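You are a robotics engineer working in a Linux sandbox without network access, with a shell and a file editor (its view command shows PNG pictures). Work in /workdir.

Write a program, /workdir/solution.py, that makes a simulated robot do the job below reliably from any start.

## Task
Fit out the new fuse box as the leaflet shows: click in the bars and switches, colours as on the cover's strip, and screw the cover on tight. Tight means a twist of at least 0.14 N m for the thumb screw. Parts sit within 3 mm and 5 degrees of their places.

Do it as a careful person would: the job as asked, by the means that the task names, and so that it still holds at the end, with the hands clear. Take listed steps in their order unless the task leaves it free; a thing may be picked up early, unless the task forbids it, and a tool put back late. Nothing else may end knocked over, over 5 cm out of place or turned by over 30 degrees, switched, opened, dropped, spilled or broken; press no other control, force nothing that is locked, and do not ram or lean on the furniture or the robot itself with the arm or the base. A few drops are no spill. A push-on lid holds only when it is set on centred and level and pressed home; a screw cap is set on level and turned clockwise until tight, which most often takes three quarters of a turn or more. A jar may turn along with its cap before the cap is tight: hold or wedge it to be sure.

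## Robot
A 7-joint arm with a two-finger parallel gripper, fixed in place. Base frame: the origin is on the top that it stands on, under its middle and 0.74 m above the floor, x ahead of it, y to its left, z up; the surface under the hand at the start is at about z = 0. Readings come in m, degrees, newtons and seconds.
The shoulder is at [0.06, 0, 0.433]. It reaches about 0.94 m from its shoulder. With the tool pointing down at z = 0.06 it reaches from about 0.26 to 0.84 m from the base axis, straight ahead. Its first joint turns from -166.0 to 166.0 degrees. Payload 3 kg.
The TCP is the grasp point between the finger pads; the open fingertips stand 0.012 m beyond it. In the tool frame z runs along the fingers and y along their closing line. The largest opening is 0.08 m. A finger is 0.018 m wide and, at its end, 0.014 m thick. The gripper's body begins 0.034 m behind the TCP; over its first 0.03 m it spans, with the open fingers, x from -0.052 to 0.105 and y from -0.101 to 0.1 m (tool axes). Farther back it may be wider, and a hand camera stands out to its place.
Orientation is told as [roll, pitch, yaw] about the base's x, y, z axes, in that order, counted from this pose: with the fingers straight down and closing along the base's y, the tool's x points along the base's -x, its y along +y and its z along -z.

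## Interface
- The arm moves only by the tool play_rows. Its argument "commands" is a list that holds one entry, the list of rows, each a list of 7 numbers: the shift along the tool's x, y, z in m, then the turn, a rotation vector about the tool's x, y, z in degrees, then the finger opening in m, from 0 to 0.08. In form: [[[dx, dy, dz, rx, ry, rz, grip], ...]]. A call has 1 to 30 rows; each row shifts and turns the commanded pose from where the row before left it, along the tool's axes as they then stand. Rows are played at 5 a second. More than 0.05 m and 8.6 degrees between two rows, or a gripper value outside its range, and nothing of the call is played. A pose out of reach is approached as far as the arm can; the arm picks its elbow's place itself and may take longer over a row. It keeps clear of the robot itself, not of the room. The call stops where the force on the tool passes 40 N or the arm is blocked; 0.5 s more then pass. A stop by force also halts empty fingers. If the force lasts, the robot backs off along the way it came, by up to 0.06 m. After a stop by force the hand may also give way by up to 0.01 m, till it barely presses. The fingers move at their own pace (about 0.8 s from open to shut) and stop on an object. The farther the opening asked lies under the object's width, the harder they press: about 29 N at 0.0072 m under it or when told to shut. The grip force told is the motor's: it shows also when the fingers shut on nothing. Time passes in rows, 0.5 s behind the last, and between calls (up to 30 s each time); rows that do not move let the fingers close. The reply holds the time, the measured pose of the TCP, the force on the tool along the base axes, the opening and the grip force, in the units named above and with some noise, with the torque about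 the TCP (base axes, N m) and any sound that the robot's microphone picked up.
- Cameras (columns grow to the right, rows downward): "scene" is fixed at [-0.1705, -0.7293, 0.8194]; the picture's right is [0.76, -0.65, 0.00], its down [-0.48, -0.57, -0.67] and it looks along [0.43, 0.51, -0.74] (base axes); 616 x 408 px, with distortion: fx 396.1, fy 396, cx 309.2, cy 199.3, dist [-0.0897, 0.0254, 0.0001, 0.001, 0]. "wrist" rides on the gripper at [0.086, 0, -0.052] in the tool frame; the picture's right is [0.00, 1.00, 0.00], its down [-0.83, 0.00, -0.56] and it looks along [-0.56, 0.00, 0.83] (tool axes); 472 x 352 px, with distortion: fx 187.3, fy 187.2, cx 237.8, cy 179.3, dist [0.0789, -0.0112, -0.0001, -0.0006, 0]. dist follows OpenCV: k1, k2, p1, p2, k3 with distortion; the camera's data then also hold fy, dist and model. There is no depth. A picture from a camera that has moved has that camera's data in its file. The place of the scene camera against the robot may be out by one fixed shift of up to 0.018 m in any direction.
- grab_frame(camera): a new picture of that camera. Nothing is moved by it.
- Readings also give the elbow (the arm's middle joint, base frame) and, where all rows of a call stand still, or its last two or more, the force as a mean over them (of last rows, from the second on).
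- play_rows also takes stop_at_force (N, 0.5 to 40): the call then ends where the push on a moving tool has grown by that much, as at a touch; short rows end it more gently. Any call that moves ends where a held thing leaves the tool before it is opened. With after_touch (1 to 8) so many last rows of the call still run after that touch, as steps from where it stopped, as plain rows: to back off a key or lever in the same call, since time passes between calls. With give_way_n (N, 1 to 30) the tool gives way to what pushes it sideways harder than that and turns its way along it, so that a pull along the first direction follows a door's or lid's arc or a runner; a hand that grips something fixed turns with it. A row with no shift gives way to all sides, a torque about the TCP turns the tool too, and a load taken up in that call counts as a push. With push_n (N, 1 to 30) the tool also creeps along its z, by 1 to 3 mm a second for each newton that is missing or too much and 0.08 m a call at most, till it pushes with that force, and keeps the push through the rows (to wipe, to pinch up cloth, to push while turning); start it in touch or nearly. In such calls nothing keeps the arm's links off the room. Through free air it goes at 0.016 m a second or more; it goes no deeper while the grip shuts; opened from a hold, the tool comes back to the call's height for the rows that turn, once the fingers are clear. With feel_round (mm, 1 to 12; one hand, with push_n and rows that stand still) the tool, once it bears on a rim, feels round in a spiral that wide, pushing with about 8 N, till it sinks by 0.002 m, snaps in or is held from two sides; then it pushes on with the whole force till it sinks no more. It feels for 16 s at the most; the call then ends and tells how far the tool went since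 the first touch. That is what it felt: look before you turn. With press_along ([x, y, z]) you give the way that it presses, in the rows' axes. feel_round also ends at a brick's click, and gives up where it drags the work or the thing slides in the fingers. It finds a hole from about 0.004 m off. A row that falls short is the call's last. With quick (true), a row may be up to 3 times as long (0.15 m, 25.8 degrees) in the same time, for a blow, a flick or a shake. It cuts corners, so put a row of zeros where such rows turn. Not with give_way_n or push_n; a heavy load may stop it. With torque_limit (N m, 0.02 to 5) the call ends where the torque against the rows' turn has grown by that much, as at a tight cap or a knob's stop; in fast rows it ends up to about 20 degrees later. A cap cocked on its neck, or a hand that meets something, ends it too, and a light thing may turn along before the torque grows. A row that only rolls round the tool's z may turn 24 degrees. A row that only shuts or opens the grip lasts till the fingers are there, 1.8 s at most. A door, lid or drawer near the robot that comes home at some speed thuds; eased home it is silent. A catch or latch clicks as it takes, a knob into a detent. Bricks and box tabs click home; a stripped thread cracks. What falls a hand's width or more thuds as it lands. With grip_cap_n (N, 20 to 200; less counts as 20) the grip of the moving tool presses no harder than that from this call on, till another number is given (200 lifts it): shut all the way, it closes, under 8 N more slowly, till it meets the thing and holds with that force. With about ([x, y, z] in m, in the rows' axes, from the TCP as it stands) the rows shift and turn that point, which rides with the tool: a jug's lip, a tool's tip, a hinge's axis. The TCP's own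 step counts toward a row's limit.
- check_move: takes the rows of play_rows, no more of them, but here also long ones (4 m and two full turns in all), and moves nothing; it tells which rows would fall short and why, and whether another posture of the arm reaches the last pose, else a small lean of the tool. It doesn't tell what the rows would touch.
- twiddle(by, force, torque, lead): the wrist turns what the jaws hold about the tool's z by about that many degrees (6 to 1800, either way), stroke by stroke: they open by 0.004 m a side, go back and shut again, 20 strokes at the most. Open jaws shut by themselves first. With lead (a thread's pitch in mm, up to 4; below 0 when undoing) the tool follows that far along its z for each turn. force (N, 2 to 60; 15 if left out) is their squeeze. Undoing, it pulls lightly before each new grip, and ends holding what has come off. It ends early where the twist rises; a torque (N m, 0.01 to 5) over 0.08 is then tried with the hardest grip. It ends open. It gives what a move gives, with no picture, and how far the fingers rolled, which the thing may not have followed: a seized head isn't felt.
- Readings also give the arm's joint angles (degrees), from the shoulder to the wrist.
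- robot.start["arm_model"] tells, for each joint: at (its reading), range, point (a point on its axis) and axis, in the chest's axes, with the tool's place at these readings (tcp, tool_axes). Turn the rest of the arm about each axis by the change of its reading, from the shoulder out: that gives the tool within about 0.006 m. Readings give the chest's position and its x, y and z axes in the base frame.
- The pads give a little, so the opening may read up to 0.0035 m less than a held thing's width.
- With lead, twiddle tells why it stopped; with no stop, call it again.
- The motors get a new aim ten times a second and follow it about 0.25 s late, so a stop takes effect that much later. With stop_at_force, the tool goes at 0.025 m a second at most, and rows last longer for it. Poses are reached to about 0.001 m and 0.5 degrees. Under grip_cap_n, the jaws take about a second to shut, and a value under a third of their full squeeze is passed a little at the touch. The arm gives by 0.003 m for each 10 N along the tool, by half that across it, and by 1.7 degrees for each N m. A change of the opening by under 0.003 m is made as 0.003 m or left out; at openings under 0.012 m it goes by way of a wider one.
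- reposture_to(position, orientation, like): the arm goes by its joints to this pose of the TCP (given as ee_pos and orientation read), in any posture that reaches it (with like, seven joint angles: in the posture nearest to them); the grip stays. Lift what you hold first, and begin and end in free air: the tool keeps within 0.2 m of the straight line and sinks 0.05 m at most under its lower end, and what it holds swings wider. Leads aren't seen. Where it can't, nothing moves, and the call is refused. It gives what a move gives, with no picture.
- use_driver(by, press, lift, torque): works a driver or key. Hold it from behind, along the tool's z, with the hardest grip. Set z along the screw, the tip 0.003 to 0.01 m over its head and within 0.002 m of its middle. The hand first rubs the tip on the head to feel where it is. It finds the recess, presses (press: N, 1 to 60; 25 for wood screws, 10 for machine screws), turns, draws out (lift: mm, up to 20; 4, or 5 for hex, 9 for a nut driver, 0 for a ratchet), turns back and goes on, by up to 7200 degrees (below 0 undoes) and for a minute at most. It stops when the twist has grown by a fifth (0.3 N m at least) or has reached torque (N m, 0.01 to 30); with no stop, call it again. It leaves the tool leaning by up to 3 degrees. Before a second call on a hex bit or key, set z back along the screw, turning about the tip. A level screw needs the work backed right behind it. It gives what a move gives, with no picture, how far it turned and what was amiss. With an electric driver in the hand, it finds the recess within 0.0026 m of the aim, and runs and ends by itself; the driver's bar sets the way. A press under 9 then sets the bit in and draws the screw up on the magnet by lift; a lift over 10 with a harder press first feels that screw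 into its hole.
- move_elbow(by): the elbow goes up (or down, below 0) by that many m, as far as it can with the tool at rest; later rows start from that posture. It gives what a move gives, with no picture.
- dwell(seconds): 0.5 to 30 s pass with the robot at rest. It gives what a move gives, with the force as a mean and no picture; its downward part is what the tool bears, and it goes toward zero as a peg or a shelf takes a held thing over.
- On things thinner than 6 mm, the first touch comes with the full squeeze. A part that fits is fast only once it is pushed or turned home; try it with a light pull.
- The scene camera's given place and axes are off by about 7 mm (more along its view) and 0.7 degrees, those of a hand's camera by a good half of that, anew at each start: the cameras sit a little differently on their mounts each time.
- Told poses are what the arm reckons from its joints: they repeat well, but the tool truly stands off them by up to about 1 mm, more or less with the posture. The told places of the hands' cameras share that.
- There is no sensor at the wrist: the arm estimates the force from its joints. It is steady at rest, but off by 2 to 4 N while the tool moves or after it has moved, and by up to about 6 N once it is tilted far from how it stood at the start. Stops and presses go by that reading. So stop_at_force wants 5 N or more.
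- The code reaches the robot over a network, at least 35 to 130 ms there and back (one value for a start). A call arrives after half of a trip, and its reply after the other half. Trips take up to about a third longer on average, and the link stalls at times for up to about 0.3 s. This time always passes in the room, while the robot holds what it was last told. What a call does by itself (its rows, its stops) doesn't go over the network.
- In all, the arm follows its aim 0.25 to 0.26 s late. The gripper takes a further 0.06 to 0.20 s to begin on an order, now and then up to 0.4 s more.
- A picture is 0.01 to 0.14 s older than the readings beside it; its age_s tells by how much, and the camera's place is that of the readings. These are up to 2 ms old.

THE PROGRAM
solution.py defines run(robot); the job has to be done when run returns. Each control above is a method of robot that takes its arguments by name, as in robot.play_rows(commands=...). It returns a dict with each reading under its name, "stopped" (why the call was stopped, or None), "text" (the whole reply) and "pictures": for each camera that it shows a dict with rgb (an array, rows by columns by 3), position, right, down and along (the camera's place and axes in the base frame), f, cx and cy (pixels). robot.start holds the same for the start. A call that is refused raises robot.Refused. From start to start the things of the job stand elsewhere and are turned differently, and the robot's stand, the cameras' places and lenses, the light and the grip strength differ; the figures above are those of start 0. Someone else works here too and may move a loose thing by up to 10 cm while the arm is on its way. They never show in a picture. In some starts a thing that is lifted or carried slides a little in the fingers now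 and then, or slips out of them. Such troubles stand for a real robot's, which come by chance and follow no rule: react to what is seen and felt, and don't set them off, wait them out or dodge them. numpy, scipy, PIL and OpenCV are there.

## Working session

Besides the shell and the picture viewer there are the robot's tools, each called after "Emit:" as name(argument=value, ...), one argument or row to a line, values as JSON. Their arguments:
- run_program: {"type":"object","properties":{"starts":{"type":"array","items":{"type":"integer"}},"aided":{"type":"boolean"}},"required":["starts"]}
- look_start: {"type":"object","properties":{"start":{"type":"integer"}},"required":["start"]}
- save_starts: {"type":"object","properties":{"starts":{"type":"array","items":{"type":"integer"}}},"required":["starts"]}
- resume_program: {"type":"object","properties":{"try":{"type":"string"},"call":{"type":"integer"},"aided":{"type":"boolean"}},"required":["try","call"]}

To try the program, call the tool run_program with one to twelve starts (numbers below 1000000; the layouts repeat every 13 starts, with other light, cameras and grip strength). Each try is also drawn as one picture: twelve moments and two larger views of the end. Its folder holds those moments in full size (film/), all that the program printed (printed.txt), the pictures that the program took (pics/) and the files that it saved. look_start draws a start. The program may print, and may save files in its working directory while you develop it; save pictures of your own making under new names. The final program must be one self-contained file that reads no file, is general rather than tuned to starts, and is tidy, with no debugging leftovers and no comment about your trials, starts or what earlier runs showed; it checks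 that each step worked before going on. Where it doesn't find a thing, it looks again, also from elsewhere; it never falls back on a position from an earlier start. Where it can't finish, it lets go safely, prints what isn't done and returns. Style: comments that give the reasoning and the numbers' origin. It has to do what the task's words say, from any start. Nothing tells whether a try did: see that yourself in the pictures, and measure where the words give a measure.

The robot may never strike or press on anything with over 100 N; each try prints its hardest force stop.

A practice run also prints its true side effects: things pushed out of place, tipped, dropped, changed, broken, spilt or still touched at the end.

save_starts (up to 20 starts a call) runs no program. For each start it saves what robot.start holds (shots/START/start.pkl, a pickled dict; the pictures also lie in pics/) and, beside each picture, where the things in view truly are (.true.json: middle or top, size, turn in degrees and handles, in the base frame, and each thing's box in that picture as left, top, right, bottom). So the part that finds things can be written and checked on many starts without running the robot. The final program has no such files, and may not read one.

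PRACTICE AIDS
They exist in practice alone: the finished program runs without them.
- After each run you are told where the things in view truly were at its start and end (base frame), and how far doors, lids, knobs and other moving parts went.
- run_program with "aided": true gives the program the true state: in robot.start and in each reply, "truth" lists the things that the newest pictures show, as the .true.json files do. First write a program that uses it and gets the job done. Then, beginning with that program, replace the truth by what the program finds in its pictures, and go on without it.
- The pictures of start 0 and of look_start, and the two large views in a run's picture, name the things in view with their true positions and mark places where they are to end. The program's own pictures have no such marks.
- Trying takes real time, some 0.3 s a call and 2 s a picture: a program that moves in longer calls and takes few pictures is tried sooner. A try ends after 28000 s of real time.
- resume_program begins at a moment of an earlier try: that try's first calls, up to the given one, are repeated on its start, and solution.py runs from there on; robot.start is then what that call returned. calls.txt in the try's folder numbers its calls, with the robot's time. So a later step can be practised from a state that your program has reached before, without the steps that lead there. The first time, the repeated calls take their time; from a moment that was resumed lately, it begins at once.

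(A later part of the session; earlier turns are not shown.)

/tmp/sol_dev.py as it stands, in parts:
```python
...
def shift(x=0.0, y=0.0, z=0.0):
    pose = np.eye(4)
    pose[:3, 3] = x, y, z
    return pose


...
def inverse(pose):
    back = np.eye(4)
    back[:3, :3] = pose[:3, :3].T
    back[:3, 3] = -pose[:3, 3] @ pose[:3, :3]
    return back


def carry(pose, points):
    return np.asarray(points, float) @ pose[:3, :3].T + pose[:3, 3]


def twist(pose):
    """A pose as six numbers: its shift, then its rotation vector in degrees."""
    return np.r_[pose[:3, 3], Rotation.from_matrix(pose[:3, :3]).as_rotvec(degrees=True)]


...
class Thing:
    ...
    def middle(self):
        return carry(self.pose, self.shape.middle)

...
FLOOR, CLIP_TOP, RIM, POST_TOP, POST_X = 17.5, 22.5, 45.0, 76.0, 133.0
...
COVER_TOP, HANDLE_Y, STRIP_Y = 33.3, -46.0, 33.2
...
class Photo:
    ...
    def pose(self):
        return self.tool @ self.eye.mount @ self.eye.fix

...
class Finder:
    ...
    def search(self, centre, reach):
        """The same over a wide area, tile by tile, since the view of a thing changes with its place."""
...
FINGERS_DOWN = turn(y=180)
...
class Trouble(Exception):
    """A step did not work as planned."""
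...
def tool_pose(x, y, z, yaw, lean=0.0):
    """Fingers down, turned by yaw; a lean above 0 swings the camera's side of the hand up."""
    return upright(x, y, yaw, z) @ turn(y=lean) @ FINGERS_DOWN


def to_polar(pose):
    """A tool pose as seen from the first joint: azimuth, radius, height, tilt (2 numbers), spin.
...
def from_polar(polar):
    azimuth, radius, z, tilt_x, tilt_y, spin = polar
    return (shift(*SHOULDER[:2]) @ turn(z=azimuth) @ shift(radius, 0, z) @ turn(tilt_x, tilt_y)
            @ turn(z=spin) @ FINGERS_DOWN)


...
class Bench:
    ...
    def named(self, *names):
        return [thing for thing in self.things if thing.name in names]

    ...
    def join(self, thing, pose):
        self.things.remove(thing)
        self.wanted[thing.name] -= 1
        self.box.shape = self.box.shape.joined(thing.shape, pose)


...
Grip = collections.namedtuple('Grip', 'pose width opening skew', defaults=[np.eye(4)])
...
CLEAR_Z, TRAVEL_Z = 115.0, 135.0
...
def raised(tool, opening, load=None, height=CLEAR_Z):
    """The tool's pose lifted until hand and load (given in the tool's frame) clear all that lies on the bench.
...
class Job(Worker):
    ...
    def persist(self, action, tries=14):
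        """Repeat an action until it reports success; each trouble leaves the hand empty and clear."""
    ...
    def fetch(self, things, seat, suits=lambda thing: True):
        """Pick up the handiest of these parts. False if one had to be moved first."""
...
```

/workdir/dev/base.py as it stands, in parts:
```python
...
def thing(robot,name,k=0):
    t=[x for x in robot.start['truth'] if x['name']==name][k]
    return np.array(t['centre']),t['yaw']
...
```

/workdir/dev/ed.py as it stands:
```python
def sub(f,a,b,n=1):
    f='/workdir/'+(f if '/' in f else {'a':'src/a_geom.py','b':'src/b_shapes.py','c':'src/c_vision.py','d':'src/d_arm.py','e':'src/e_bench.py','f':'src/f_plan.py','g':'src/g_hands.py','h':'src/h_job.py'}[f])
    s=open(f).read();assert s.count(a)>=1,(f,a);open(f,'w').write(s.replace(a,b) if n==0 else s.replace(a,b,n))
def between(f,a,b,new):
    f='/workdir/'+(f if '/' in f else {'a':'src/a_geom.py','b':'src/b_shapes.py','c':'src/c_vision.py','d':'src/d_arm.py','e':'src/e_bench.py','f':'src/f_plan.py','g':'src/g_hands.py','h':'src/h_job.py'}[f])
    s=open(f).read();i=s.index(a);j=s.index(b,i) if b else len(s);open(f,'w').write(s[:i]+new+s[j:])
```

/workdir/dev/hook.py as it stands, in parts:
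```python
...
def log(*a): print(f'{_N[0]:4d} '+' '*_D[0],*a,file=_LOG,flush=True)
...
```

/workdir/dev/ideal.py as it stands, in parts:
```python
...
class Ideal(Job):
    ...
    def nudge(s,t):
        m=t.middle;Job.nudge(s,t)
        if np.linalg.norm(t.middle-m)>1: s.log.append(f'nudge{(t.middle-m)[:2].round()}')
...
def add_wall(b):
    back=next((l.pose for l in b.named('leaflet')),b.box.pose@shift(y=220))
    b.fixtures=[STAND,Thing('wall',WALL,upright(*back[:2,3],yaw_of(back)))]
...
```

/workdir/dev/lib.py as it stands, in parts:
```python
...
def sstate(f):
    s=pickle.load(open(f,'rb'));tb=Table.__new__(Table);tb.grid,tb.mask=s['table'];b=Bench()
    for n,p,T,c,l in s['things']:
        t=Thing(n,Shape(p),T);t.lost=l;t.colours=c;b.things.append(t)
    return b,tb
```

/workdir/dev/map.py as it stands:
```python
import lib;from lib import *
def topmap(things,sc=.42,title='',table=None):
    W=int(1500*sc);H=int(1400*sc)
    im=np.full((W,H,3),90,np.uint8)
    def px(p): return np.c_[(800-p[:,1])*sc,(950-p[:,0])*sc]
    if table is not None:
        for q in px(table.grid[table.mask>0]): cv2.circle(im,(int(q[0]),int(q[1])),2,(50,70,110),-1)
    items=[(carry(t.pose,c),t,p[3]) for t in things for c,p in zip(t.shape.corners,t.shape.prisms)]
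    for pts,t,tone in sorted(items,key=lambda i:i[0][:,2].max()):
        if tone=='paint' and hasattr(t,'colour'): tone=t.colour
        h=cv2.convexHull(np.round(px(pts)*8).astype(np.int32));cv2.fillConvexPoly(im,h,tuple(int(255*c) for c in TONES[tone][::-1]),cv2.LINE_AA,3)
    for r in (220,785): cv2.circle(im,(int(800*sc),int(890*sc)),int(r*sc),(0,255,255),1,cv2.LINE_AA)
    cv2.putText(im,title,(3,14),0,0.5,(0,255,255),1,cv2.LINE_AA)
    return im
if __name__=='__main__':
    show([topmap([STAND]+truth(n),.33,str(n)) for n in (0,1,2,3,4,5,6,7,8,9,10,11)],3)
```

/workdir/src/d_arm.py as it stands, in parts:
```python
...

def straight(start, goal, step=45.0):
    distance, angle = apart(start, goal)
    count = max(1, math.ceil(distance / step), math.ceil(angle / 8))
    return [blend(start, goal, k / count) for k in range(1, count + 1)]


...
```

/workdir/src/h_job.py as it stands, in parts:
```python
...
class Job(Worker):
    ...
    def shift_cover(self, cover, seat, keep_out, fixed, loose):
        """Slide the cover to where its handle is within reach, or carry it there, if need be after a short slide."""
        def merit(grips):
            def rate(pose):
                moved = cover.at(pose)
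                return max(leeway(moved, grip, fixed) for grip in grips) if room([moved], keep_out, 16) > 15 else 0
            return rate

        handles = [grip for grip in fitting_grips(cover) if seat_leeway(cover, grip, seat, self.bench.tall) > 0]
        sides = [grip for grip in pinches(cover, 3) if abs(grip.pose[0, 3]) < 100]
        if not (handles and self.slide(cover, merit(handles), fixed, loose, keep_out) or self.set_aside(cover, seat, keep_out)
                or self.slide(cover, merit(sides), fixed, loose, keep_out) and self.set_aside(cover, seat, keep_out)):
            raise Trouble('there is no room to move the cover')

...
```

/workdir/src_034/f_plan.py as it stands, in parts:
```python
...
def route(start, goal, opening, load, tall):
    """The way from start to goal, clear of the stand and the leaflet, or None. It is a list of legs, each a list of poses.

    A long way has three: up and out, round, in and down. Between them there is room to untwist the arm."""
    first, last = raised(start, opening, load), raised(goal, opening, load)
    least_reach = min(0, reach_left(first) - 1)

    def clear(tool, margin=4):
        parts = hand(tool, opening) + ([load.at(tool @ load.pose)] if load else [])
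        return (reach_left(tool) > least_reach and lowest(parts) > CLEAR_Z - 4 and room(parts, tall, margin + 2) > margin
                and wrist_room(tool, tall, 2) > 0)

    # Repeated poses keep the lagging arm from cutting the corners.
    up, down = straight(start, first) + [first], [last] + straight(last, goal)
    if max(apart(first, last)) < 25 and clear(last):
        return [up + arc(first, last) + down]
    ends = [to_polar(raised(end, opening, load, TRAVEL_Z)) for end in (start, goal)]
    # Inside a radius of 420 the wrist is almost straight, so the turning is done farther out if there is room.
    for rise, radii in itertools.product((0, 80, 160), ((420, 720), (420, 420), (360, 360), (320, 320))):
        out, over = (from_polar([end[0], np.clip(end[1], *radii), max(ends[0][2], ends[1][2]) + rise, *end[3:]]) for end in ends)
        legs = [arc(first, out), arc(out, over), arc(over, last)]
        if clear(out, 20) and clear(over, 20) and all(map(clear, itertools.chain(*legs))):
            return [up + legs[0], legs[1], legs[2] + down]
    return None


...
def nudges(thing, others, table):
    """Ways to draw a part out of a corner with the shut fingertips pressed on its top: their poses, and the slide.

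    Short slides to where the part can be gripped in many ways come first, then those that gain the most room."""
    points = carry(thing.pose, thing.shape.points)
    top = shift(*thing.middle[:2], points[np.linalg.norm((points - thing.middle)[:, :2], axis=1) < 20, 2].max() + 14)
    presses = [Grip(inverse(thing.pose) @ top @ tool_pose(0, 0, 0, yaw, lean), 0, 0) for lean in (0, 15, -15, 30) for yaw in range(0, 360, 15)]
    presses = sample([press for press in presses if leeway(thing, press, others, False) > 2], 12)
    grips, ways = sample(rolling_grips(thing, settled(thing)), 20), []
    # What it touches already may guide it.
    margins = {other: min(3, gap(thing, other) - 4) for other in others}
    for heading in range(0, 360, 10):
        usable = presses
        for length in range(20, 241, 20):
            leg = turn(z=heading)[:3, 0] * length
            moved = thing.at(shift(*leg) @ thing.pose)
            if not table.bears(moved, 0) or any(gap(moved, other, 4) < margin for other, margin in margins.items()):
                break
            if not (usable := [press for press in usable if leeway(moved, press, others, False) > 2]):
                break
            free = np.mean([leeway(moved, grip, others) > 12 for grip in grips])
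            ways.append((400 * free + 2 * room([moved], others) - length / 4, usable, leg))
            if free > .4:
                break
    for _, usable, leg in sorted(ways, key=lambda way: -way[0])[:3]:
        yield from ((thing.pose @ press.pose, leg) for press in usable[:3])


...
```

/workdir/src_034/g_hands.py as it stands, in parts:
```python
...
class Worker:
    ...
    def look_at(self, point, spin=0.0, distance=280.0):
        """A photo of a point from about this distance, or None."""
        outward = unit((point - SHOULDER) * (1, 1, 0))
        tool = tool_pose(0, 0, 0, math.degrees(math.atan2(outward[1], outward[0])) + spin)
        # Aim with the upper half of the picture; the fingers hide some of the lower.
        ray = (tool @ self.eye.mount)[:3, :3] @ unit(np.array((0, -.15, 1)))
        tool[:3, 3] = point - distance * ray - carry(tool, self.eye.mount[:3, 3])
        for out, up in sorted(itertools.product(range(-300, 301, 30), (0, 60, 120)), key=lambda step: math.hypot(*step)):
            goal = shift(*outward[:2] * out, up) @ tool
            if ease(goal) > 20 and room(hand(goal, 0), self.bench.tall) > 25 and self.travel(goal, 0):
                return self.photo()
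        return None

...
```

View /workdir/v/a.png

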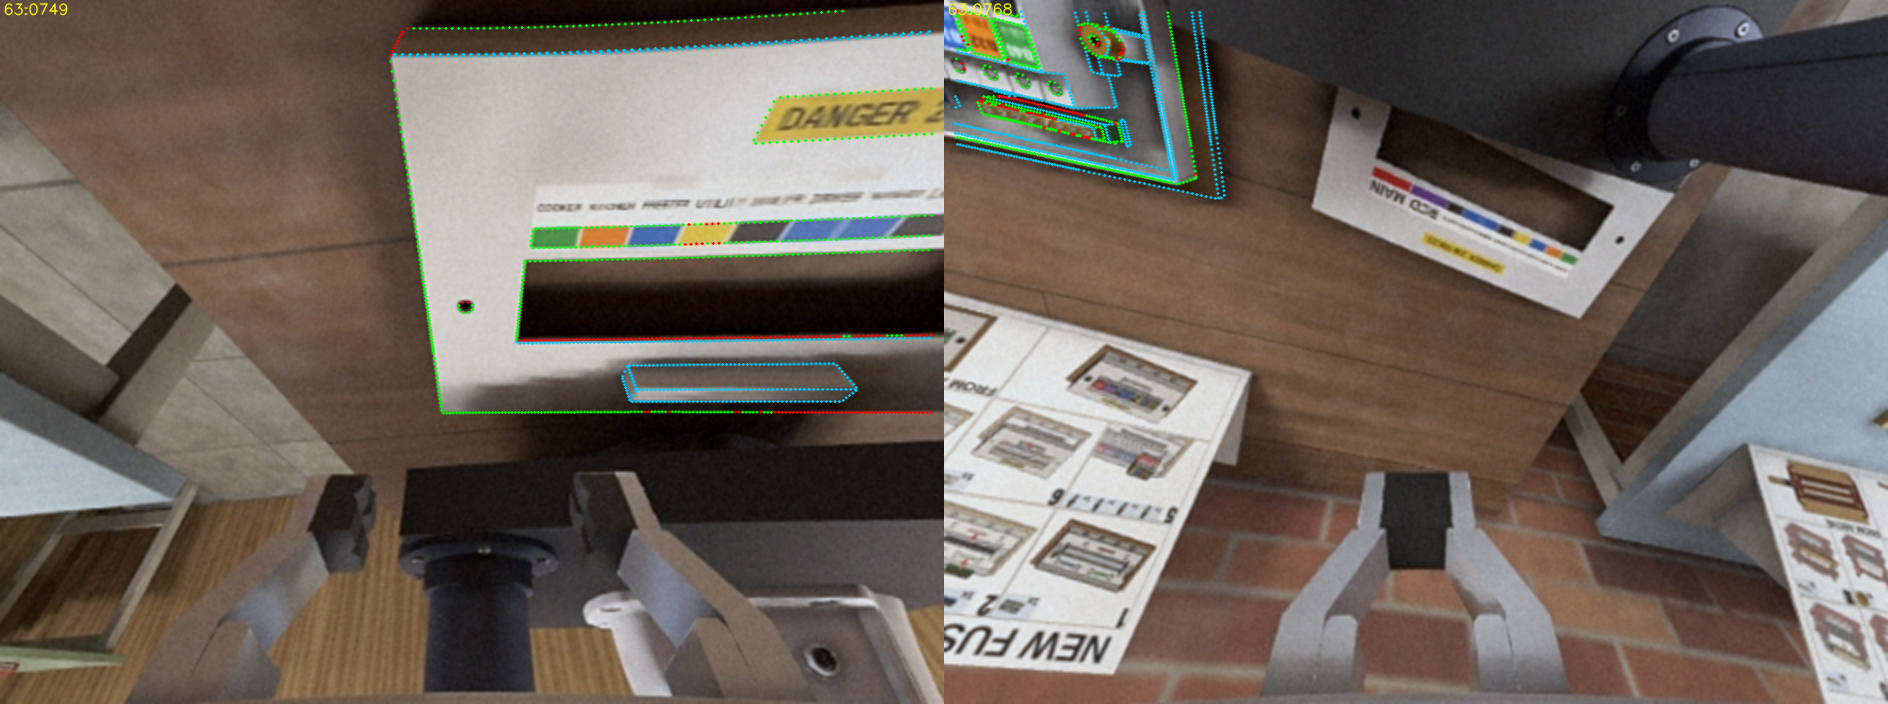

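```bash
cd /workdir/dev; cat > e_.py <<'E'
from ed import *
sub('d','''def straight(start, goal, step=45.0):''','''def off_mast(pose):
    """The pose swung round the first joint to where the arm passes the mast at any height, with the elbow on top."""
    azimuth, *rest = to_polar(pose)
    return from_polar([min(azimuth, 112), *rest])


def straight(start, goal, step=45.0):''')
sub('f',"ends = [to_polar(raised(end, opening, load, TRAVEL_Z)) for end in (start, goal)]","ends = [to_polar(off_mast(raised(end, opening, load, TRAVEL_Z))) for end in (start, goal)]")
sub('g',"goal = shift(*outward[:2] * out, up) @ tool","goal = off_mast(shift(*outward[:2] * out, up) @ tool)")
sub('f','''    points = carry(thing.pose, thing.shape.points)
    top = shift(*thing.middle[:2], points[np.linalg.norm((points - thing.middle)[:, :2], axis=1) < 20, 2].max() + 14)
    presses = [Grip(inverse(thing.pose) @ top @ tool_pose(0, 0, 0, yaw, lean), 0, 0) for lean in (0, 15, -15, 30) for yaw in range(0, 360, 15)]
''','''    points = carry(thing.pose, thing.shape.points)
    # The cover has its window in the middle, so it is pressed on either side of that.
    spots = carry(thing.pose, np.array([(0, 54, 0), (0, HANDLE_Y, 0)])) if thing.name == 'cover' else [thing.middle]
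    tops = [shift(*spot[:2], points[np.linalg.norm((points - spot)[:, :2], axis=1) < 20, 2].max() + 14) for spot in spots]
    presses = [Grip(inverse(thing.pose) @ top @ tool_pose(0, 0, 0, yaw, lean), 0, 0)
               for lean in (0, 15, -15, 30) for top in tops for yaw in range(0, 360, 15)]
''')
sub('h','''            raise Trouble('there is no room to move the cover')''','''            self.nudge(cover)
            raise Trouble('there is no room to move the cover')''')
E
python e_.py; cat > t59.py <<'E'
from ideal import *
g0=Ideal.grasp
def g(s,t,*a,**k):
    r=g0(s,t,*a,**k)
    if r: s.log.append(f'grip{twist(s.grip.pose@FINGERS_DOWN).round()[:2]} az{to_polar(s.arm.pose)[0].round()}')
    return r
Ideal.grasp=g
f0=Ideal.feel_to
def f(s,p):
    if s.arm.grip==0 and not s.held: s.log.append(f'press{to_polar(p).round()}')
    return f0(s,p)
Ideal.feel_to=f
run=sys.argv[1]
for xy in sys.argv[2:]:
    b,tb=sstate(f'/workdir/runs/{run}/s16.pkl');add_wall(b);j=Ideal(b,tb);t0=time.process_time();ok='ok'
    c=b.named('cover')[0];c.pose=shift(*eval(xy),0)@c.pose
    try: j.persist(lambda:j.fetch(b.named('cover'),shift(z=RIM)),6)
    except (Stuck,Fatal) as e: ok='FAIL '+str(e)
    print(run[-2:],xy,ok,round(time.process_time()-t0),' '.join(j.log)[:600],flush=True)
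E
export OMP_NUM_THREADS=1; (timeout 550 python t59.py 034_start63 0,0 -67,-32 -20,-70 -90,20 > /tmp/a.txt 2>&1 &) ; timeout 550 python t59.py 034_start64 0,0 -67,-32 20,-60 -50,80 > /tmp/b.txt 2>&1; sleep 20; cut -c1-650 /tmp/a.txt | head -50; cut -c1-650 /tmp/b.txt | head -50
```

```text
63 0,0 ok 3 drag cover[-101.  155.] grip[-129.   11.] az124.0 grip[  0. -46.] az116.0
63 -67,-32 ok 85 press[115. 333.  47.   6.  14. 155.] nudge[-31. 177.] lost grip[  0. -46.] az116.0
64 0,0 ok 34 drag cover[ 8. 80.] grip[-130.   11.] az126.0 grip[-0. 54.] az101.0 cove>[-112.  413.    0.    0.    0.   94.] grip[  0. -46.] az107.0
64 -67,-32 ok 63 press[117. 332.  47.  14.  27. -27.] nudge[ 60. 104.] lost drag cover[-159.   16.] grip[-70.  54.] az112.0 drag cover[ 12. 119.] grip[130.  11.] az109.0 grip[  0. -46.] az120.0
64 20,-60 FAIL stuck 158 lost lost
64 -50,80 ok 1 drag cover[-94.  70.] grip[-70.  54.] az116.0 grip[  0. -46.] az122.0
```

```bash
cd /workdir; grep -n "passed its limit" runs/034_start*/log.txt | sed 's/  */ /g' | cut -c1-200; grep -n "92 N" runs/034_start68/log.txt | head -2 | cut -c1-60
```

```text
runs/034_start66/log.txt:144: 216 > play_ro {'stop_at_force': 30} [452. 235.1 50. ] F [1.3, 3.3, 0.1] w 2.8 STOP stopped in row 22: the force on the tool passed its limit at 40 N (the readings are fro
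runs/034_start66/log.txt:184: 269 > play_ro {'push_n': 8, 'feel_round': 2} [442.3 36. 44.6] F [1.1, -1.0, 0.3] w 10.9 STOP stopped in row 8: the force on the tool passed its limit at 40 N (the reading
runs/034_start67/log.txt:120: 137 > play_ro {} [616.8 206.4 40.3] F [-0.6, 0.9, 0.9] w 15.3 STOP stopped in row 1: the force on the tool passed its limit at 40 N (the readings are from after the stop)
runs/034_start68/log.txt:137: 196 > play_ro {} [355.2 27.2 40.8] F [1.8, -0.3, 1.9] w 3.2 STOP stopped in row 1: the force on the tool passed its limit at 92 N (the readings are from after the stop); 
runs/034_start68/log.txt:156: 219 > play_ro {'stop_at_force': 30} [376.7 63.3 43.5] F [3.5, 4.4, -2.2] w 2.9 STOP stopped in row 6: the force on the tool passed its limit at 40 N (the readings are fro
runs/034_start69/log.txt:111: 148 > play_ro {'stop_at_force': 30} [404.1 106.5 47.1] F [2.9, 5.1, -1.2] w 3.0 STOP stopped in row 9: the force on the tool passed its limit at 41 N (the readings are fr
runs/034_start69/log.txt:200: 253 > play_ro {'push_n': 8, 'feel_round': 2} [349.5 118.5 50. ] F [0.8, 2.0, 5.5] w 0.7 STOP stopped in row 8: the force on the tool passed its limit at 40 N (the reading
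runs/034_start72/log.txt:138: 179 > play_ro {'stop_at_force': 30} [325.2 132.4 50.8] F [-5.0, 2.9, 7.3] w 2.9 STOP stopped in row 6: the force on the tool passed its limit at 40 N (the readings are fr
runs/034_start72/log.txt:155: 202 > play_ro {'stop_at_force': 30} [384.2 295.1 50.6] F [0.3, 1.8, -1.7] w 2.9 STOP stopped in row 20: the force on the tool passed its limit at 40 N (the readings are f
runs/034_start73/log.txt:117: 148 > play_ro {'stop_at_force': 30} [387.7 224. 52.3] F [-0.3, 2.6, -0.9] w 2.9 STOP stopped in row 17: the force on the tool passed its limit at 40 N (the readings are f
137: 196    > play_ro {} [355.2  27.2  40.8] F [1.8, -0.3, 1
```

```bash
cd /workdir; awk '$1>=183 && $1<=226' runs/034_start68/log.txt | sed 's/  */ /g' | cut -c1-330; grep -n "^19[3-8]\|^ *19[3-8]" runs/034_start68/calls.txt | cut -c1-250; echo; awk '$1>=130 && $1<=142' runs/034_start67/log.txt | sed 's/  */ /g' | cut -c1-300
```

```text
 184 untwist [-51.1, 23.0, 39.4, 146.4, -1.4, 24.4, -105.8] -> [-25.0, 18.2, 17.6, 145.8, 21.8, 25.7, -122.5]
 185 untwist [-25.0, 18.2, 17.6, 145.8, 21.8, 25.7, -122.5] -> [-25.0, 18.2, 17.6, 145.8, 21.6, 25.7, -122.3]
 188 untwist [-38.7, 11.5, 36.0, 168.6, 52.2, 10.1, -149.2] -> [-49.2, 12.9, 44.3, 169.7, 43.9, 8.1, -143.3]
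 189 photo
 189 refresh box True [(0.87, 238)] moved [-0.7 0. 0. -0. 0. -0.1]
 191 > play_ro {'stop_at_force': 9} [326.6 -17.7 41.6] F [1.4, -1.5, 0.9] w 17.3 
 192 shut 2.9
 192 grip [-119.7 83.8 41.4 24.1 -0. 178.4] w 2.9 q [-48.3, 42.9, 35.6, 162.2, 36.6, -15.8, -148.8]
 194 > play_ro {'stop_at_force': 30} [355. 29. 43.3] F [-1.0, 0.5, -6.7] w 2.9 STOP stopped in row 7: the force on the tool changed by as much as was asked; the commanded pose now lies on the ro 
 196 > play_ro {} [355.2 27.2 40.8] F [1.8, -0.3, 1.9] w 3.2 STOP stopped in row 1: the force on the tool passed its limit at 92 N (the readings are from after the stop); the c 
 197 find_again box@[280.1 -98. 1.8 -0.4 -0.4 -85.5]
 199 untwist [-48.2, -28.0, 44.1, 141.5, 36.5, 68.1, -119.3] -> [4.6, -20.2, -4.7, 143.5, 15.6, 58.8, -102.4]
 200 untwist [4.6, -20.2, -4.7, 143.5, 15.6, 58.8, -102.4] -> [10.0, -20.4, -9.9, 143.6, 13.5, 58.3, -100.8]
 204 photo
 204 found box@[ 281.4 -102.1 0. -0. 0. -85.3]
 204 merit -54 box@[ 281.4 -102.1 0. -0. 0. -85.3]
 205 place_box
 205 drag box@[ 281.4 -102.1 0. -0. 0. -85.3] [104.7 189.3 0. ]
 205 grasp box@[ 281.4 -102.1 0. -0. 0. -85.3] 
 207 untwist [-7.1, -21.6, -16.3, 143.7, -7.0, 57.2, 5.4] -> [-23.7, -21.0, -0.5, 144.0, -0.1, 56.9, -0.2]
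 211 untwist [13.6, 12.9, 0.4, 162.8, 74.6, 10.2, -155.0] -> [-16.7, 13.8, 28.0, 165.0, 62.0, 3.8, -146.2]
 212 untwist [-16.7, 13.8, 28.0, 165.0, 62.0, 3.8, -146.2] -> [-31.2, 15.3, 39.1, 167.4, 45.7, 0.4, -133.6]
 213 untwist [-31.2, 15.3, 39.1, 167.4, 45.7, 0.4, -133.6] -> [-31.4, 15.3, 39.2, 167.4, 45.7, 0.4, -133.7]
 214 photo
 214 refresh box True [(0.95, 284)] moved [ 0. 0.4 0. -0. 0. 0.1]
 216 > play_ro {'stop_at_force': 9} [354.6 23.7 41.6] F [-0.7, -0.8, 0.8] w 17.0 
 217 shut 2.9
 217 grip [-119.1 83.6 41.7 15.5 0.1 179.3] w 2.9 q [-30.6, 41.6, 32.3, 159.3, 38.4, -18.1, -136.6]
 219 > play_ro {'stop_at_force': 30} [376.7 63.3 43.5] F [3.5, 4.4, -2.2] w 2.9 STOP stopped in row 6: the force on the tool passed its limit at 40 N (the readings are from after the stop); the c 
 222 find_again box@[303.5 -62.6 1. 0. -0.1 -85. ]
 224 untwist [-15.1, -22.3, 21.7, 143.8, 21.0, 58.9, -101.0] -> [16.2, -21.1, -8.1, 144.5, 8.3, 56.1, -90.8]
193:193 385.6 s play_rows
194:194 388.7 s play_rows
195:195 389.5 s play_rows
196:196 390.9 s play_rows
197:197 392.5 s play_rows
198:198 395.1 s play_rows

 132 push_home [8,18,26]
 133 > play_ro {'push_n': 8, 'feel_round': 2} [618.6 206.2 41.9] F [-0.7, -0.3, 7.2] w 11.3 orientation: [0.1, -0.3, 40.4] | ft_torque: [-0.16, -0.09, -0.04] | the tool went since the first touch: [-0.0018, -0.0019, -0.0001]
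 134 > play_ro {'push_n': 18} [618.6 206.1 41.8] F [-6.2, -2.8, 17.2] w 11.3 
 135 > play_ro {'push_n': 26} [618.6 205.9 41. ] F [-9.9, -4.2, 25.2] w 11.3 HEARD snap 
 136 > play_ro {'push_n': 2} [618.6 205.9 41. ] F [2.4, 0.3, 2.0] w 11.3 
 136 clicked [-57.7 60.9 18.1 0.1 0.3 0.5]
 137 > play_ro {} [616.8 206.4 40.3] F [-0.6, 0.9, 0.9] w 15.3 STOP stopped in row 1: the force on the tool passed its limit at 40 N (the readings are from after the stop); the c 
 139 photo
 139 refresh box True [(0.91, 325)] moved [ 2.1 0.3 0. -0. 0. -0.4]
 139 SITS True earth bar (0.92, 121) [0.2 0.4 1.2]
 139 === step 5 clock 284.1 cpu 149
 140 fit_bar busbar
 140 complete [busbar]
 140 grasp busbar@[ 661.1 103.8 -0. 0. -0. -111.7] 
```

```bash
cd /workdir; grep -H "passed its limit at" runs/02[57]_*/log.txt runs/03[14]_*/log.txt | sed 's/  */ /g' | python3 -c "
import sys,re
for l in sys.stdin:
    n=int(re.search(r'limit at (\d+)',l).group(1))
    if n>44: print(n,l[5:17],l.split(':',1)[1][:135].strip())
" | sort -n | cut -c1-170; grep -h "drag box" runs/03[14]_*/log.txt | wc -l;  grep -h "'stop_at_force': 30" runs/03[14]_*/log.txt | grep -c STOP; grep -n -A16 "^PALM" src/b_shapes.py | head -30; grep -n "POST_TOP\b.*=" src/b_shapes.py
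```

```text
45 031_start56/ 372 > play_ro {'push_n': 26} [368.8 87.9 90. ] F [-2.4, 1.1, 1.5] w 44.6 STOP stopped in row 2: the force on the tool passed its limit
46 025_start30/ 153 > play_ro {'stop_at_force': 30} [437.4 172.5 46.3] F [0.3, -1.4, -1.7] w 3.0 STOP stopped in row 2: the force on the tool passed i
46 025_start37/ 175 > play_ro {'push_n': 26} [426.1 257.6 88.9] F [0.7, 1.9, -3.2] w 44.8 STOP stopped in row 4: the force on the tool passed its limi
46 031_start51/ 222 > play_ro {'push_n': 26} [432.2 253.8 89.8] F [-0.9, 2.2, -2.4] w 44.9 STOP stopped in row 4: the force on the tool passed its lim
46 031_start52/ 354 > play_ro {'push_n': 26} [370.3 65.6 89.6] F [-0.4, 1.5, -0.4] w 44.9 STOP stopped in row 3: the force on the tool passed its limi
46 031_start52/ 434 > play_ro {'push_n': 26} [372.3 129.9 89.3] F [-0.4, 2.0, 1.0] w 44.6 STOP stopped in row 3: the force on the tool passed its limi
46 031_start56/ 291 > play_ro {'push_n': 26} [356.9 7.3 90. ] F [-1.0, 1.4, -3.0] w 44.9 STOP stopped in row 3: the force on the tool passed its limit
47 025_start36/ 197 > play_ro {'stop_at_force': 30} [371.6 92.1 45.5] F [2.9, 2.4, 1.1] w 2.9 STOP stopped in row 3: the force on the tool passed its
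48 025_start30/ 123 > play_ro {'stop_at_force': 30} [438.3 185.1 42.3] F [-0.5, 1.3, 16.0] w 3.0 STOP stopped in row 17: the force on the tool passed
48 025_start36/ 268 > play_ro {'stop_at_force': 30} [398.1 181.6 42.4] F [4.6, 4.6, 2.7] w 3.0 STOP stopped in row 5: the force on the tool passed its
48 027_start42/ 321 > play_ro {'push_n': 8, 'feel_round': 2} [363.8 13.1 50.3] F [0.3, -1.3, 1.5] w 0.7 STOP stopped in row 6: the force on the tool p
49 025_start33/ 123 > play_ro {'stop_at_force': 30} [347.6 211. 42.2] F [3.9, 1.6, -0.1] w 3.2 STOP stopped in row 13: the force on the tool passed it
49 025_start34/ 227 > play_ro {'stop_at_force': 30} [414.6 195.1 35.4] F [2.2, 3.4, -1.6] w 2.9 STOP stopped in row 8: the force on the tool passed it
50 025_start27/ 299 > play_ro {'stop_at_force': 30} [347.3 84.9 45.2] F [2.4, 2.3, -3.5] w 2.9 STOP stopped in row 2: the force on the tool passed its
50 031_start57/ 362 > play_ro {'push_n': 26} [ 245.4 -369.1 90.1] F [1.9, -1.1, -2.9] w 44.8 STOP stopped in row 3: the force on the tool passed its l
52 031_start57/ 637 > play_ro {'push_n': 30} [ 253.5 -306. 86.7] F [1.3, 0.9, 1.4] w 44.5 STOP stopped in row 8: the force on the tool passed its limi
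59 025_start34/ 197 > play_ro {'stop_at_force': 30} [372.2 174. 46. ] F [1.7, 5.9, 0.6] w 2.9 STOP stopped in row 3: the force on the tool passed its
66 025_start26/ 276 > play_ro {'stop_at_force': 30} [376.8 107.8 46.1] F [2.3, 3.8, 0.4] w 2.9 STOP stopped in row 3: the force on the tool passed its
71 025_start35/ 149 > play_ro {} [325.3 173.7 35.2] F [-2.6, 1.7, 1.0] w 2.9 STOP stopped in row 1: the force on the tool passed its limit at 71 N (th
92 034_start68/ 196 > play_ro {} [355.2 27.2 40.8] F [1.8, -0.3, 1.9] w 3.2 STOP stopped in row 1: the force on the tool passed its limit at 92 N (the
197 027_start42/ 57 > play_ro {} [ 673.6 -423. 273.1] F [-0.3, -1.4, 1.8] w 0.0 STOP stopped in row 3: the force on the tool passed its limit at 197 N
39
18
232:PALM = Shape([block(-22, 22, -101, 101, -60, -34, 'white'), block(-32, 32, -101, 101, -155, -60, 'white'),
233-              block(-53, 0, -17, 17, -86, -48, 'dark'), block(0, 114, -16, 16, -100, -51, 'dark'),
234-              rod(0, 0, 60, -330, -110, 'white', 8)], 4)
235-# The housing of the joint before the last, along its axis; the forearm meets it at either end.
236-WRIST = Shape([rod(0, 0, 60, -130, 130, 'white', 8)], 10)
237-# The room's wall, counted from the foot of the leaflet, which stands some 200 before it and up to 8 degrees askew.
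238-WALL = Shape([(np.array([(0, 190), (side * 900, 64), (side * 900, 600), (0, 600)], float)[::side], 0, 900, 'copper')
239-              for side in (-1, 1)], 100)
240-
241-# The plate that the arm stands on overhangs the table; behind it stands a mast.
242-STAND = Thing('stand', Shape([block(-210, 140, -130, 230, 70, 100, 'dark'), rod(0, 0, 110, 0, 70, 'steel'),
243-                              rod(60, 0, 75, 100, 400, 'white'), rod(-170, 180, 30, 100, 900, 'dark')]), np.eye(4))
244-
245-
144:FLOOR, CLIP_TOP, RIM, POST_TOP, POST_X = 17.5, 22.5, 45.0, 76.0, 133.0
```

```bash
cd /workdir; awk '$1>=140 && $1<=151' runs/025_start35/log.txt | sed 's/  */ /g' | cut -c1-420; awk '$1==194 || $1==196' runs/034_start68/log.txt | sed 's/  */ /g' | cut -c1-700; for r in runs/03[14]_*; do grep -h -A12 "drag box" $r/log.txt | grep "grip \[\|'stop_at_force': 30" | sed 's/  */ /g; s/stopped in row/r/; s/the force on the tool//; s/> play_ro {.stop_at_force.: 30}//; s/(the read.*//; s/; the comm.*//; s/\.[0-9]//g' | paste - - | cut -c1-200 | sed "s/^/${r##*start} /"; done
```

```text
 140 photo
 140 found box@[248.7 72.4 -0. -0. 0. -84.1]
 140 drag box@[248.7 72.4 -0. -0. 0. -84.1] [70.6 97.8 -0. ]
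 140 grasp box@[248.7 72.4 -0. -0. 0. -84.1] 
 144 photo
 144 refresh box True [(0.96, 344)] moved [ 1. -0.2 -0. -0. -0. -0.1]
 146 > play_ro {'stop_at_force': 9} [322.2 168.9 38.3] F [-1.2, 1.3, 0.7] w 16.9 
 147 grip [ -89.4 83.6 38.3 0.2 -0.1 -179.9] w 2.9 q [25.2, 37.6, 12.7, 158.4, 27.4, -17.0, -87.0]
 148 > play_ro {'stop_at_force': 30} [324.8 173.8 36.7] F [2.1, 3.1, -5.8] w 2.9 STOP stopped in row 2: the force on the tool passed its limit at 40 N (the readings are from after the stop); the c 
 149 > play_ro {} [325.3 173.7 35.2] F [-2.6, 1.7, 1.0] w 2.9 STOP stopped in row 1: the force on the tool passed its limit at 71 N (the readings are from after the stop); the c 
 150 find_again box@[250.6 76.4 -1.4 -0.1 -0.1 -84.2]
 194 > play_ro {'stop_at_force': 30} [355. 29. 43.3] F [-1.0, 0.5, -6.7] w 2.9 STOP stopped in row 7: the force on the tool changed by as much as was asked; the commanded pose now lies on the ro 
 196 > play_ro {} [355.2 27.2 40.8] F [1.8, -0.3, 1.9] w 3.2 STOP stopped in row 1: the force on the tool passed its limit at 92 N (the readings are from after the stop); the c 
52  189 grip [-132 0 68 -15 15 88] w 16 q [9, 24, 5, 164, 20, 10, -2]	 191  [293 216 70] F [3, 2, -1] w 15 STOP r 17:  passed its limit at 40 N 
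52  209 grip [-29 83 37 -7 -0. 179] w 3 q [33, 37, -15, 155, -25, -10, -42]	 211  [454 146 38] F [-1, -3, -0] w 3 
53  184 grip [-123 83 50 -23 0 178] w 2 q [59, 45, -44, 158, -66, -18, -2]	 186  [379 140 51] F [-0, 3, -0] w 2 STOP r 13:  passed its limit at 40 N 
53  242 grip [-120 83 45 0 0. -179] w 3 q [21, 34, -1, 156, -2, -11, -65]	 244  [435 277 46] F [-2, 2, 0] w 2 STOP r 18:  passed its limit at 40 N 
55  184 grip [-118 83 41 0. 14 0. ] w 3 q [-51, 45, 40, 159, 52, -18, 16]	 186  [354 19 43] F [4, 4, -4] w 3 STOP r 6:  passed its limit at 40 N 
55  208 grip [-118 83 42 23 0 178] w 2 q [-13, 36, 19, 147, 103, 3, -195]	 210  [433 161 43] F [5, 6, -6] w 3 STOP r 18:  changed by as much as was asked
55  228 grip [-89 83 37 -0 -0. 179] w 3 q [19, 37, 1, 147, 14, -4, -88]	 230  [472 162 38] F [-0, 1, -2] w 3 
56  153 grip [-120. 83 45 7 0. -179] w 3 q [23, 35, -14, 160, -15, -13, -54]	 155  [471 211 44] F [-2, -3, -0] w 3 
57  169 grip [133. -0 68 -0. 0 90] w 16 q [-59, 29, -0, 160, -0, -9, -46]	 171  [ 232 -350 70] F [8, 5, 2] w 16 STOP r 8:  passed its limit at 40 N 
57  188 grip [133. 0 68 -0 0 90] w 16 q [-63, 30, -0, 151, -0, -1, -52]	 190  [ 237 -431 69] F [1, -0, -6] w 16 
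57  207 grip [133 0 68 0 -0 90] w 16 q [-69, 34, 1, 138, -2, 7, -58]	 209  [ 233 -449 69] F [0, 1, -10] w 16 
58  194 grip [132 -0 68 0 -0 90. ] w 15 q [-53, 30, 1, 152, 5, -3, -56]	 196  [ 279 -444 69. ] F [-1, 2, -3] w 15 
59  147 grip [-123 83 48 23. 0 -178] w 2 q [64, 41, -37, 162, -41, -15, -26]	 149  [354 220 49] F [1, 2, 0] w 2 STOP r 16:  passed its limit at 40 N 
59  167 grip [-120 83 43 -0 -0. 180. ] w 2 q [35, 35, -1, 153, -6, -9, -60]	 169  [392 328 44. ] F [0, -6, -0] w 2 
60  198 grip [-122 83 50 23 0 -178] w 3 q [59, 40, -37, 160, -48, -12, -19]	 200  [401 252 51. ] F [0, 4, -1] w 3 STOP r 21:  passed its limit at 40 N 
60  217 grip [-120. 83 42 0. 0. -180. ] w 3 q [35, 37, 0, 144, 5, -1, -65]	 219  [416 293 43] F [-3, -5, -5] w 3 
61  160 grip [-133. 0 68 -23 23 87] w 15 q [14, 25, 5, 164, 13, 20, -0]	 162  [226 293 71] F [-1, -8, -2] w 15 
61  180 grip [ 0. 84. 37. -7 -0. 179] w 3 q [47, 37, -14, 158, -20, -12, -40]	 182  [423. 180 39] F [3, -2, -6] w 3 
62  206 grip [-133 0 69 -15 15 89] w 16 q [10, 25, 10, 164, 24, 10, 2]	 208  [362. 307 70] F [-0, -3, -6] w 16 
62  243 grip [-119 83 42 -0 0. -180. ] w 2 q [31, 39, 2, 135, -16, 5, -28]	 245  [466 328. 42] F [-1, -3, -8] w 3 
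65  245 grip [-133 0 69 -15 15 88] w 16 q [12, 24, 4, 164, 25, 11, -6]	 247  [293 257 70] F [0, -5, -3] w 16 
65  267 grip [ -0 84 37 -38 0. 175] w 3 q [39, 35, -13, 146, -50, 17, -10]	 269  [453 118 38] F [-3, 0, -1] w 3 
66  192 grip [-123 83 49 -23 -0. 178] w 2 q [58, 44, -43, 159, -60, -17, -8]	 194  [336 73 52] F [0, 4, -5] w 2 STOP r 5:  changed by as much as was asked
66  214 grip [-122 83 48 15 -0 -179] w 2 q [45, 37, -30, 160, -40, -13, -29]	 216  [452. 235 50. ] F [1, 3, 0] w 2 STOP r 22:  passed its limit at 40 N 
66  233 grip [ -0 -83 38 15 -0. -179] w 3 q [68, 49, -41, 160, -58, -26, 2]	 235  [301. 100 40] F [0, -0, -7] w 3 
68  192 grip [-119 83 41 24 -0. 178] w 2 q [-48, 42, 35, 162, 36, -15, -148]	 194  [355. 29. 43] F [-1, 0, -6] w 2 STOP r 7:  changed by as much as was asked
68  217 grip [-119 83 41 15 0 179] w 2 q [-30, 41, 32, 159, 38, -18, -136]	 219  [376 63 43] F [3, 4, -2] w 2 STOP r 6:  passed its limit at 40 N 
68  237 grip [-89 84 37 -8 -0. 179] w 2 q [25, 38, -20, 156, -30, -15, -57]	 239  [468 138 38] F [-3, -0, -2] w 2 
69  146 grip [-119 83 45 -7 -0. 179] w 3 q [24, 35, -14, 159, -16, -13, -53]	 148  [404 106 47] F [2, 5, -1] w 3 STOP r 9:  passed its limit at 41 N 
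69  165 grip [-119 84 43 -0 -0 179] w 3 q [16, 35, 2, 153, 9, -9, -72]	 167  [478 210 43] F [-1, -2, -2] w 3 
70  174 grip [133 -0 68 -0 0. 90] w 15 q [-59, 29, -0, 160, 0, -9, -46]	 176  [ 236 -432 70. ] F [0, 1, -6] w 15 
70  210 grip [-0 83 37 0. 0 0. ] w 2 q [-49, 38, -0, 143, -8, -1, 55]	 212  [ 350 -314. 37] F [5, -1, 1] w 2 STOP r 2:  changed by as much as was asked
71  150 grip [133 -0 68 -0 0 89] w 16 q [-52, 30, 0, 152, 6, -3, -56]	 152  [ 278 -445 70. ] F [0, 2, -3] w 16 
72  177 grip [-122 84. 48 -23 0 178] w 2 q [63, 41, -37, 162, -42, -15, -26]	 179  [325 132 50] F [-5, 2, 7] w 2 STOP r 6:  passed its limit at 40 N 
72  200 grip [-122 83 49 15 0 -179] w 2 q [54, 36, -25, 160, -28, -11, -39]	 202  [384 295 50] F [0, 1, -1] w 2 STOP r 20:  passed its limit at 40 N 
72  219 grip [-120 83 43. -0. -0. 180. ] w 2 q [42, 37, 0, 142, 9, 0, -66]	 221  [397 315 43] F [-1, -5, -6] w 3 
73  146 grip [-123 83 50 -23 0 178] w 2 q [59, 39, -36, 160, -45, -11, -22]	 148  [387 224. 52] F [-0, 2, -0] w 2 STOP r 17:  passed its limit at 40 N 
73  166 grip [-120 84 42 -0 -0. -179] w 2 q [31, 36, -1, 148, -10, -5, -54]	 168  [421. 286 43] F [-2, -5, 0] w 2 
```

```bash
cd /workdir; cp solution.py /tmp/sol_034.py; cat > solution.py <<'E'
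def run(robot):
    keys = ('ee_pos', 'ft_force', 'ft_torque', 'width', 'joint angles', 'stopped')
    print([robot.start.get(k) for k in keys])
    r = robot.play_rows(commands=[[[0, 0, 0, 0, 0, 0, .017]]])
    print(r['text'][:900])
    r = robot.play_rows(commands=[[[0, 0, 0, 0, 0, 0, .017]]])
    print([r.get(k) for k in keys])
E
```

```text
(no output)
```

Emit:
resume_program(
  try="034_start68",
  call=195,
)

```text
start 68: the program ran to its end; ended at 393 s after 2 calls; force stops 0; side effects: none; picture: runs/035_start68/film.png
truly, at the start (base frame, m): back box middle [0.253, -0.144, 0.038], turned -85.0 degrees; front cover middle [0.236, 0.235, 0.025], turned -75.0 degrees; busbar middle [0.427, -0.162, 0.012], turned -106.0 degrees; earth bar middle [0.421, -0.012, 0.015], turned -118.0 degrees; neutral bar middle [0.499, 0.062, 0.015], turned -108.0 degrees; mains isolator middle [0.172, -0.387, 0.035], turned -96.0 degrees; trip unit middle [0.284, -0.395, 0.035], turned -110.0 degrees; black circuit breaker middle [0.374, -0.502, 0.035], turned -83.0 degrees; blue circuit breaker middle [0.16, -0.452, 0.035], turned -72.0 degrees; blue circuit breaker middle [0.443, -0.604, 0.035], turned -51.0 degrees; black circuit breaker middle [0.179, -0.536, 0.035], turned -95.0 degrees; yellow circuit breaker middle [0.387, -0.444, 0.035], turned -107.0 degrees; blue circuit breaker middle [0.079, -0.578, 0.035], turned -96.0 degrees; orange circuit breaker middle [0.291, -0.594, 0.035], turned -102.0 degrees; green circuit breaker middle [0.21, -0.497, 0.035], turned -90.0 degrees; thumb screw middle [0.45, -0.295, 0.023], turned -57.0 degrees
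truly, at the end (base frame, m): back box middle [0.283, -0.101, 0.038], turned -85.0 degrees; front cover middle [0.237, 0.356, 0.025], turned 4.0 degrees; busbar middle [0.486, -0.403, 0.012], turned -25.0 degrees; earth bar middle [0.542, 0.136, 0.015], turned -86.0 degrees; neutral bar middle [0.56, 0.212, 0.015], turned -55.0 degrees; mains isolator middle [0.172, -0.387, 0.035], turned -96.0 degrees; trip unit middle [0.284, -0.395, 0.035], turned -110.0 degrees; black circuit breaker middle [0.374, -0.502, 0.035], turned -83.0 degrees; blue circuit breaker middle [0.16, -0.452, 0.035], turned -72.0 degrees; blue circuit breaker middle [0.443, -0.604, 0.035], turned -51.0 degrees; black circuit breaker middle [0.179, -0.536, 0.035], turned -95.0 degrees; yellow circuit breaker middle [0.387, -0.444, 0.035], turned -107.0 degrees; blue circuit breaker middle [0.079, -0.578, 0.035], turned -96.0 degrees; orange circuit breaker middle [0.291, -0.594, 0.035], turned -102.0 degrees; green circuit breaker middle [0.21, -0.497, 0.035], turned -90.0 degrees; thumb screw middle [0.45, -0.295, 0.023], turned -57.0 degrees
[[0.3544, 0.0282, 0.0421], [-0.1, -1.1, -4.9], [-0.47, 0.21, -0.15], 0.0029, [-38.9, 43.7, 37.2, 159.0, 39.6, -16.1, -142.1], None]
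clock: 392.1
ee_pos: [0.3551, 0.0279, 0.0409]
orientation: [-0.2, -15.1, 94.2]
ft_force: [-0.7, -1.0, 0.6]
mean force: [0.19, -0.45, 0.87]
ft_torque: [0.2, 0.02, 0.12]
width: 0.017
grasp_force: 0.0
joint angles: [-39.4, 44.2, 37.2, 158.8, 39.3, -16.4, -142.0]
elbow: [0.2981, -0.1312, 0.6141]
joints allow a turn about the tool's z of: [300.0, -170.0]
chest position: [-0.0001, 0.0, 0.4329]
chest axes: [[1.0, 0.0, 0.0], [0.0, 1.0, 0.0], [0.0, 0.0, 1.0]]
[[0.3551, 0.0279, 0.0409], [-0.6, -0.8, 0.5], [0.21, 0.01, 0.12], 0.017, [-39.4, 44.2, 37.2, 158.8, 39.3, -16.4, -142.0], None]
```

```bash
cd /workdir; cat dev/mk.py; cat /tmp/a.txt /tmp/b.txt | cut -c1-300
```

```text
"""mk.py [final] | [stop=N] [state=runs/X/sNN.pkl] [extra=file]"""
import sys,glob,pickle,os
os.chdir('/workdir')
o=dict(a.split('=') for a in sys.argv[1:] if '=' in a)
s=''.join(open(f).read() for f in sorted(glob.glob('src/[0a-z]_*.py')))
if 'final' not in sys.argv:
    if 'extra' in o: s+='\n'+open(o['extra']).read()
    st=None;k=0
    if 'state' in o:
        d=pickle.load(open(o['state'],'rb'))
        if 'pic' in d:
            d=d['state'];f=[f for f in sorted(glob.glob(os.path.dirname(o['state'])+'/s[0-9]*.pkl')) if pickle.load(open(f,'rb'))['call']<=d['call']][-1];e=pickle.load(open(f,'rb'));d['table']=e['table'];o['state']=f
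            d['things']=[(*t[:3],min((u for u in e['things'] if u[0]==t[0]),key=lambda u:abs(u[2]-t[2]).sum())[3],t[4]) for t in d['things']]
        st=pickle.dumps(d);k=int(o['state'][-6:-4]);print('resume at call',d['call'],'step',k)
    s+=f'\nSTOP_AFTER={o.get("stop",99)}\nSKIP_TO={k}\nSTATE={st!r}\n'+open('dev/hook.py').read()
if 'drop' in o:
    s+=f"\nDROP_P={o['drop']};DROP_SEED={o.get('seed',0)};DROP_EARLY={o.get('early',.45)};DROP_LATE={o.get('late',20)};DROP_KINDS={o.get('kinds','bar,busbar,switch,breaker,screw').split(',')};SKIP_STEPS={o.get('skip','tighten').split(',')}\n"+open('dev/drops.py').read()
open('solution.py','w').write(s);compile(s,'solution.py','exec')
63 0,0 ok 3 drag cover[-101.  155.] grip[-129.   11.] az124.0 grip[  0. -46.] az116.0
63 -67,-32 ok 85 press[115. 333.  47.   6.  14. 155.] nudge[-31. 177.] lost grip[  0. -46.] az116.0
63 -20,-70 FAIL stuck 243 lost lost
63 -90,20 ok 1 drag cover[-44. 127.] grip[-70.  54.] az123.0 grip[  0. -46.] az120.0
64 0,0 ok 34 drag cover[ 8. 80.] grip[-130.   11.] az126.0 grip[-0. 54.] az101.0 cove>[-112.  413.    0.    0.    0.   94.] grip[  0. -46.] az107.0
64 -67,-32 ok 63 press[117. 332.  47.  14.  27. -27.] nudge[ 60. 104.] lost drag cover[-159.   16.] grip[-70.  54.] az112.0 drag cover[ 12. 119.] grip[130.  11.] az109.0 grip[  0. -46.] az120.0
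64 20,-60 FAIL stuck 158 lost lost
64 -50,80 ok 1 drag cover[-94.  70.] grip[-70.  54.] az116.0 grip[  0. -46.] az122.0
```

```bash
cd /workdir; python dev/mk.py state=runs/034_start63/s16.pkl stop=16
```

```text
resume at call 740 step 16
```

Emit:
resume_program(
  try="034_start63",
  call=740,
)

```text
start 63: the program ran to its end; ended at 1491 s after 69 calls; force stops 1, the hardest at 40 N; side effects: none; picture: runs/036_start63/film.png
truly, at the start (base frame, m): back box middle [0.338, 0.251, 0.038], turned 5.0 degrees; front cover middle [-0.02, 0.281, 0.025], turned -8.0 degrees; busbar middle [0.356, 0.42, 0.012], turned -7.0 degrees; earth bar middle [0.151, 0.447, 0.015], turned -17.0 degrees; mains isolator middle [0.589, 0.138, 0.035], turned -16.0 degrees; trip unit middle [0.597, 0.274, 0.035], turned 12.0 degrees; black circuit breaker middle [0.648, 0.443, 0.035], turned 18.0 degrees; blue circuit breaker middle [0.66, 0.151, 0.035], turned -3.0 degrees; blue circuit breaker middle [0.838, 0.336, 0.035], turned 14.0 degrees; black circuit breaker middle [0.745, 0.183, 0.035], turned -15.0 degrees; yellow circuit breaker middle [0.668, 0.316, 0.035], turned -7.0 degrees; blue circuit breaker middle [0.793, 0.33, 0.035], turned 0.0 degrees; orange circuit breaker middle [0.723, 0.444, 0.035], turned -25.0 degrees; green circuit breaker middle [0.699, 0.209, 0.035], turned 0.0 degrees; thumb screw middle [0.535, 0.451, 0.023], turned 1.0 degrees; thumb screw middle [0.585, 0.451, 0.023], turned 1.0 degrees
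truly, at the end (base frame, m): back box middle [0.337, 0.251, 0.038], turned 5.0 degrees; front cover middle [0.338, 0.252, 0.071], turned 5.0 degrees; mains isolator middle [0.427, 0.26, 0.066], turned 5.0 degrees; trip unit middle [0.392, 0.256, 0.066], turned 5.0 degrees; black circuit breaker middle [0.365, 0.254, 0.066], turned 6.0 degrees; blue circuit breaker middle [0.346, 0.252, 0.066], turned 5.0 degrees; blue circuit breaker middle [0.275, 0.246, 0.066], turned 5.0 degrees; black circuit breaker middle [0.311, 0.249, 0.066], turned 6.0 degrees; yellow circuit breaker middle [0.293, 0.247, 0.066], turned 5.0 degrees; blue circuit breaker middle [0.328, 0.251, 0.066], turned 5.0 degrees; orange circuit breaker middle [0.257, 0.244, 0.066], turned 5.0 degrees; green circuit breaker middle [0.239, 0.243, 0.066], turned 5.0 degrees; thumb screw middle [0.535, 0.451, 0.023], turned 1.0 degrees; thumb screw middle [0.585, 0.451, 0.023], turned 1.0 degrees; screw rack middle [0.56, 0.451, 0.011], turned 1.0 degrees; leaflet middle [0.352, 0.624, 0.133], turned -5.0 degrees
Not done: a thumb screw and all after it, because dev stop.
```

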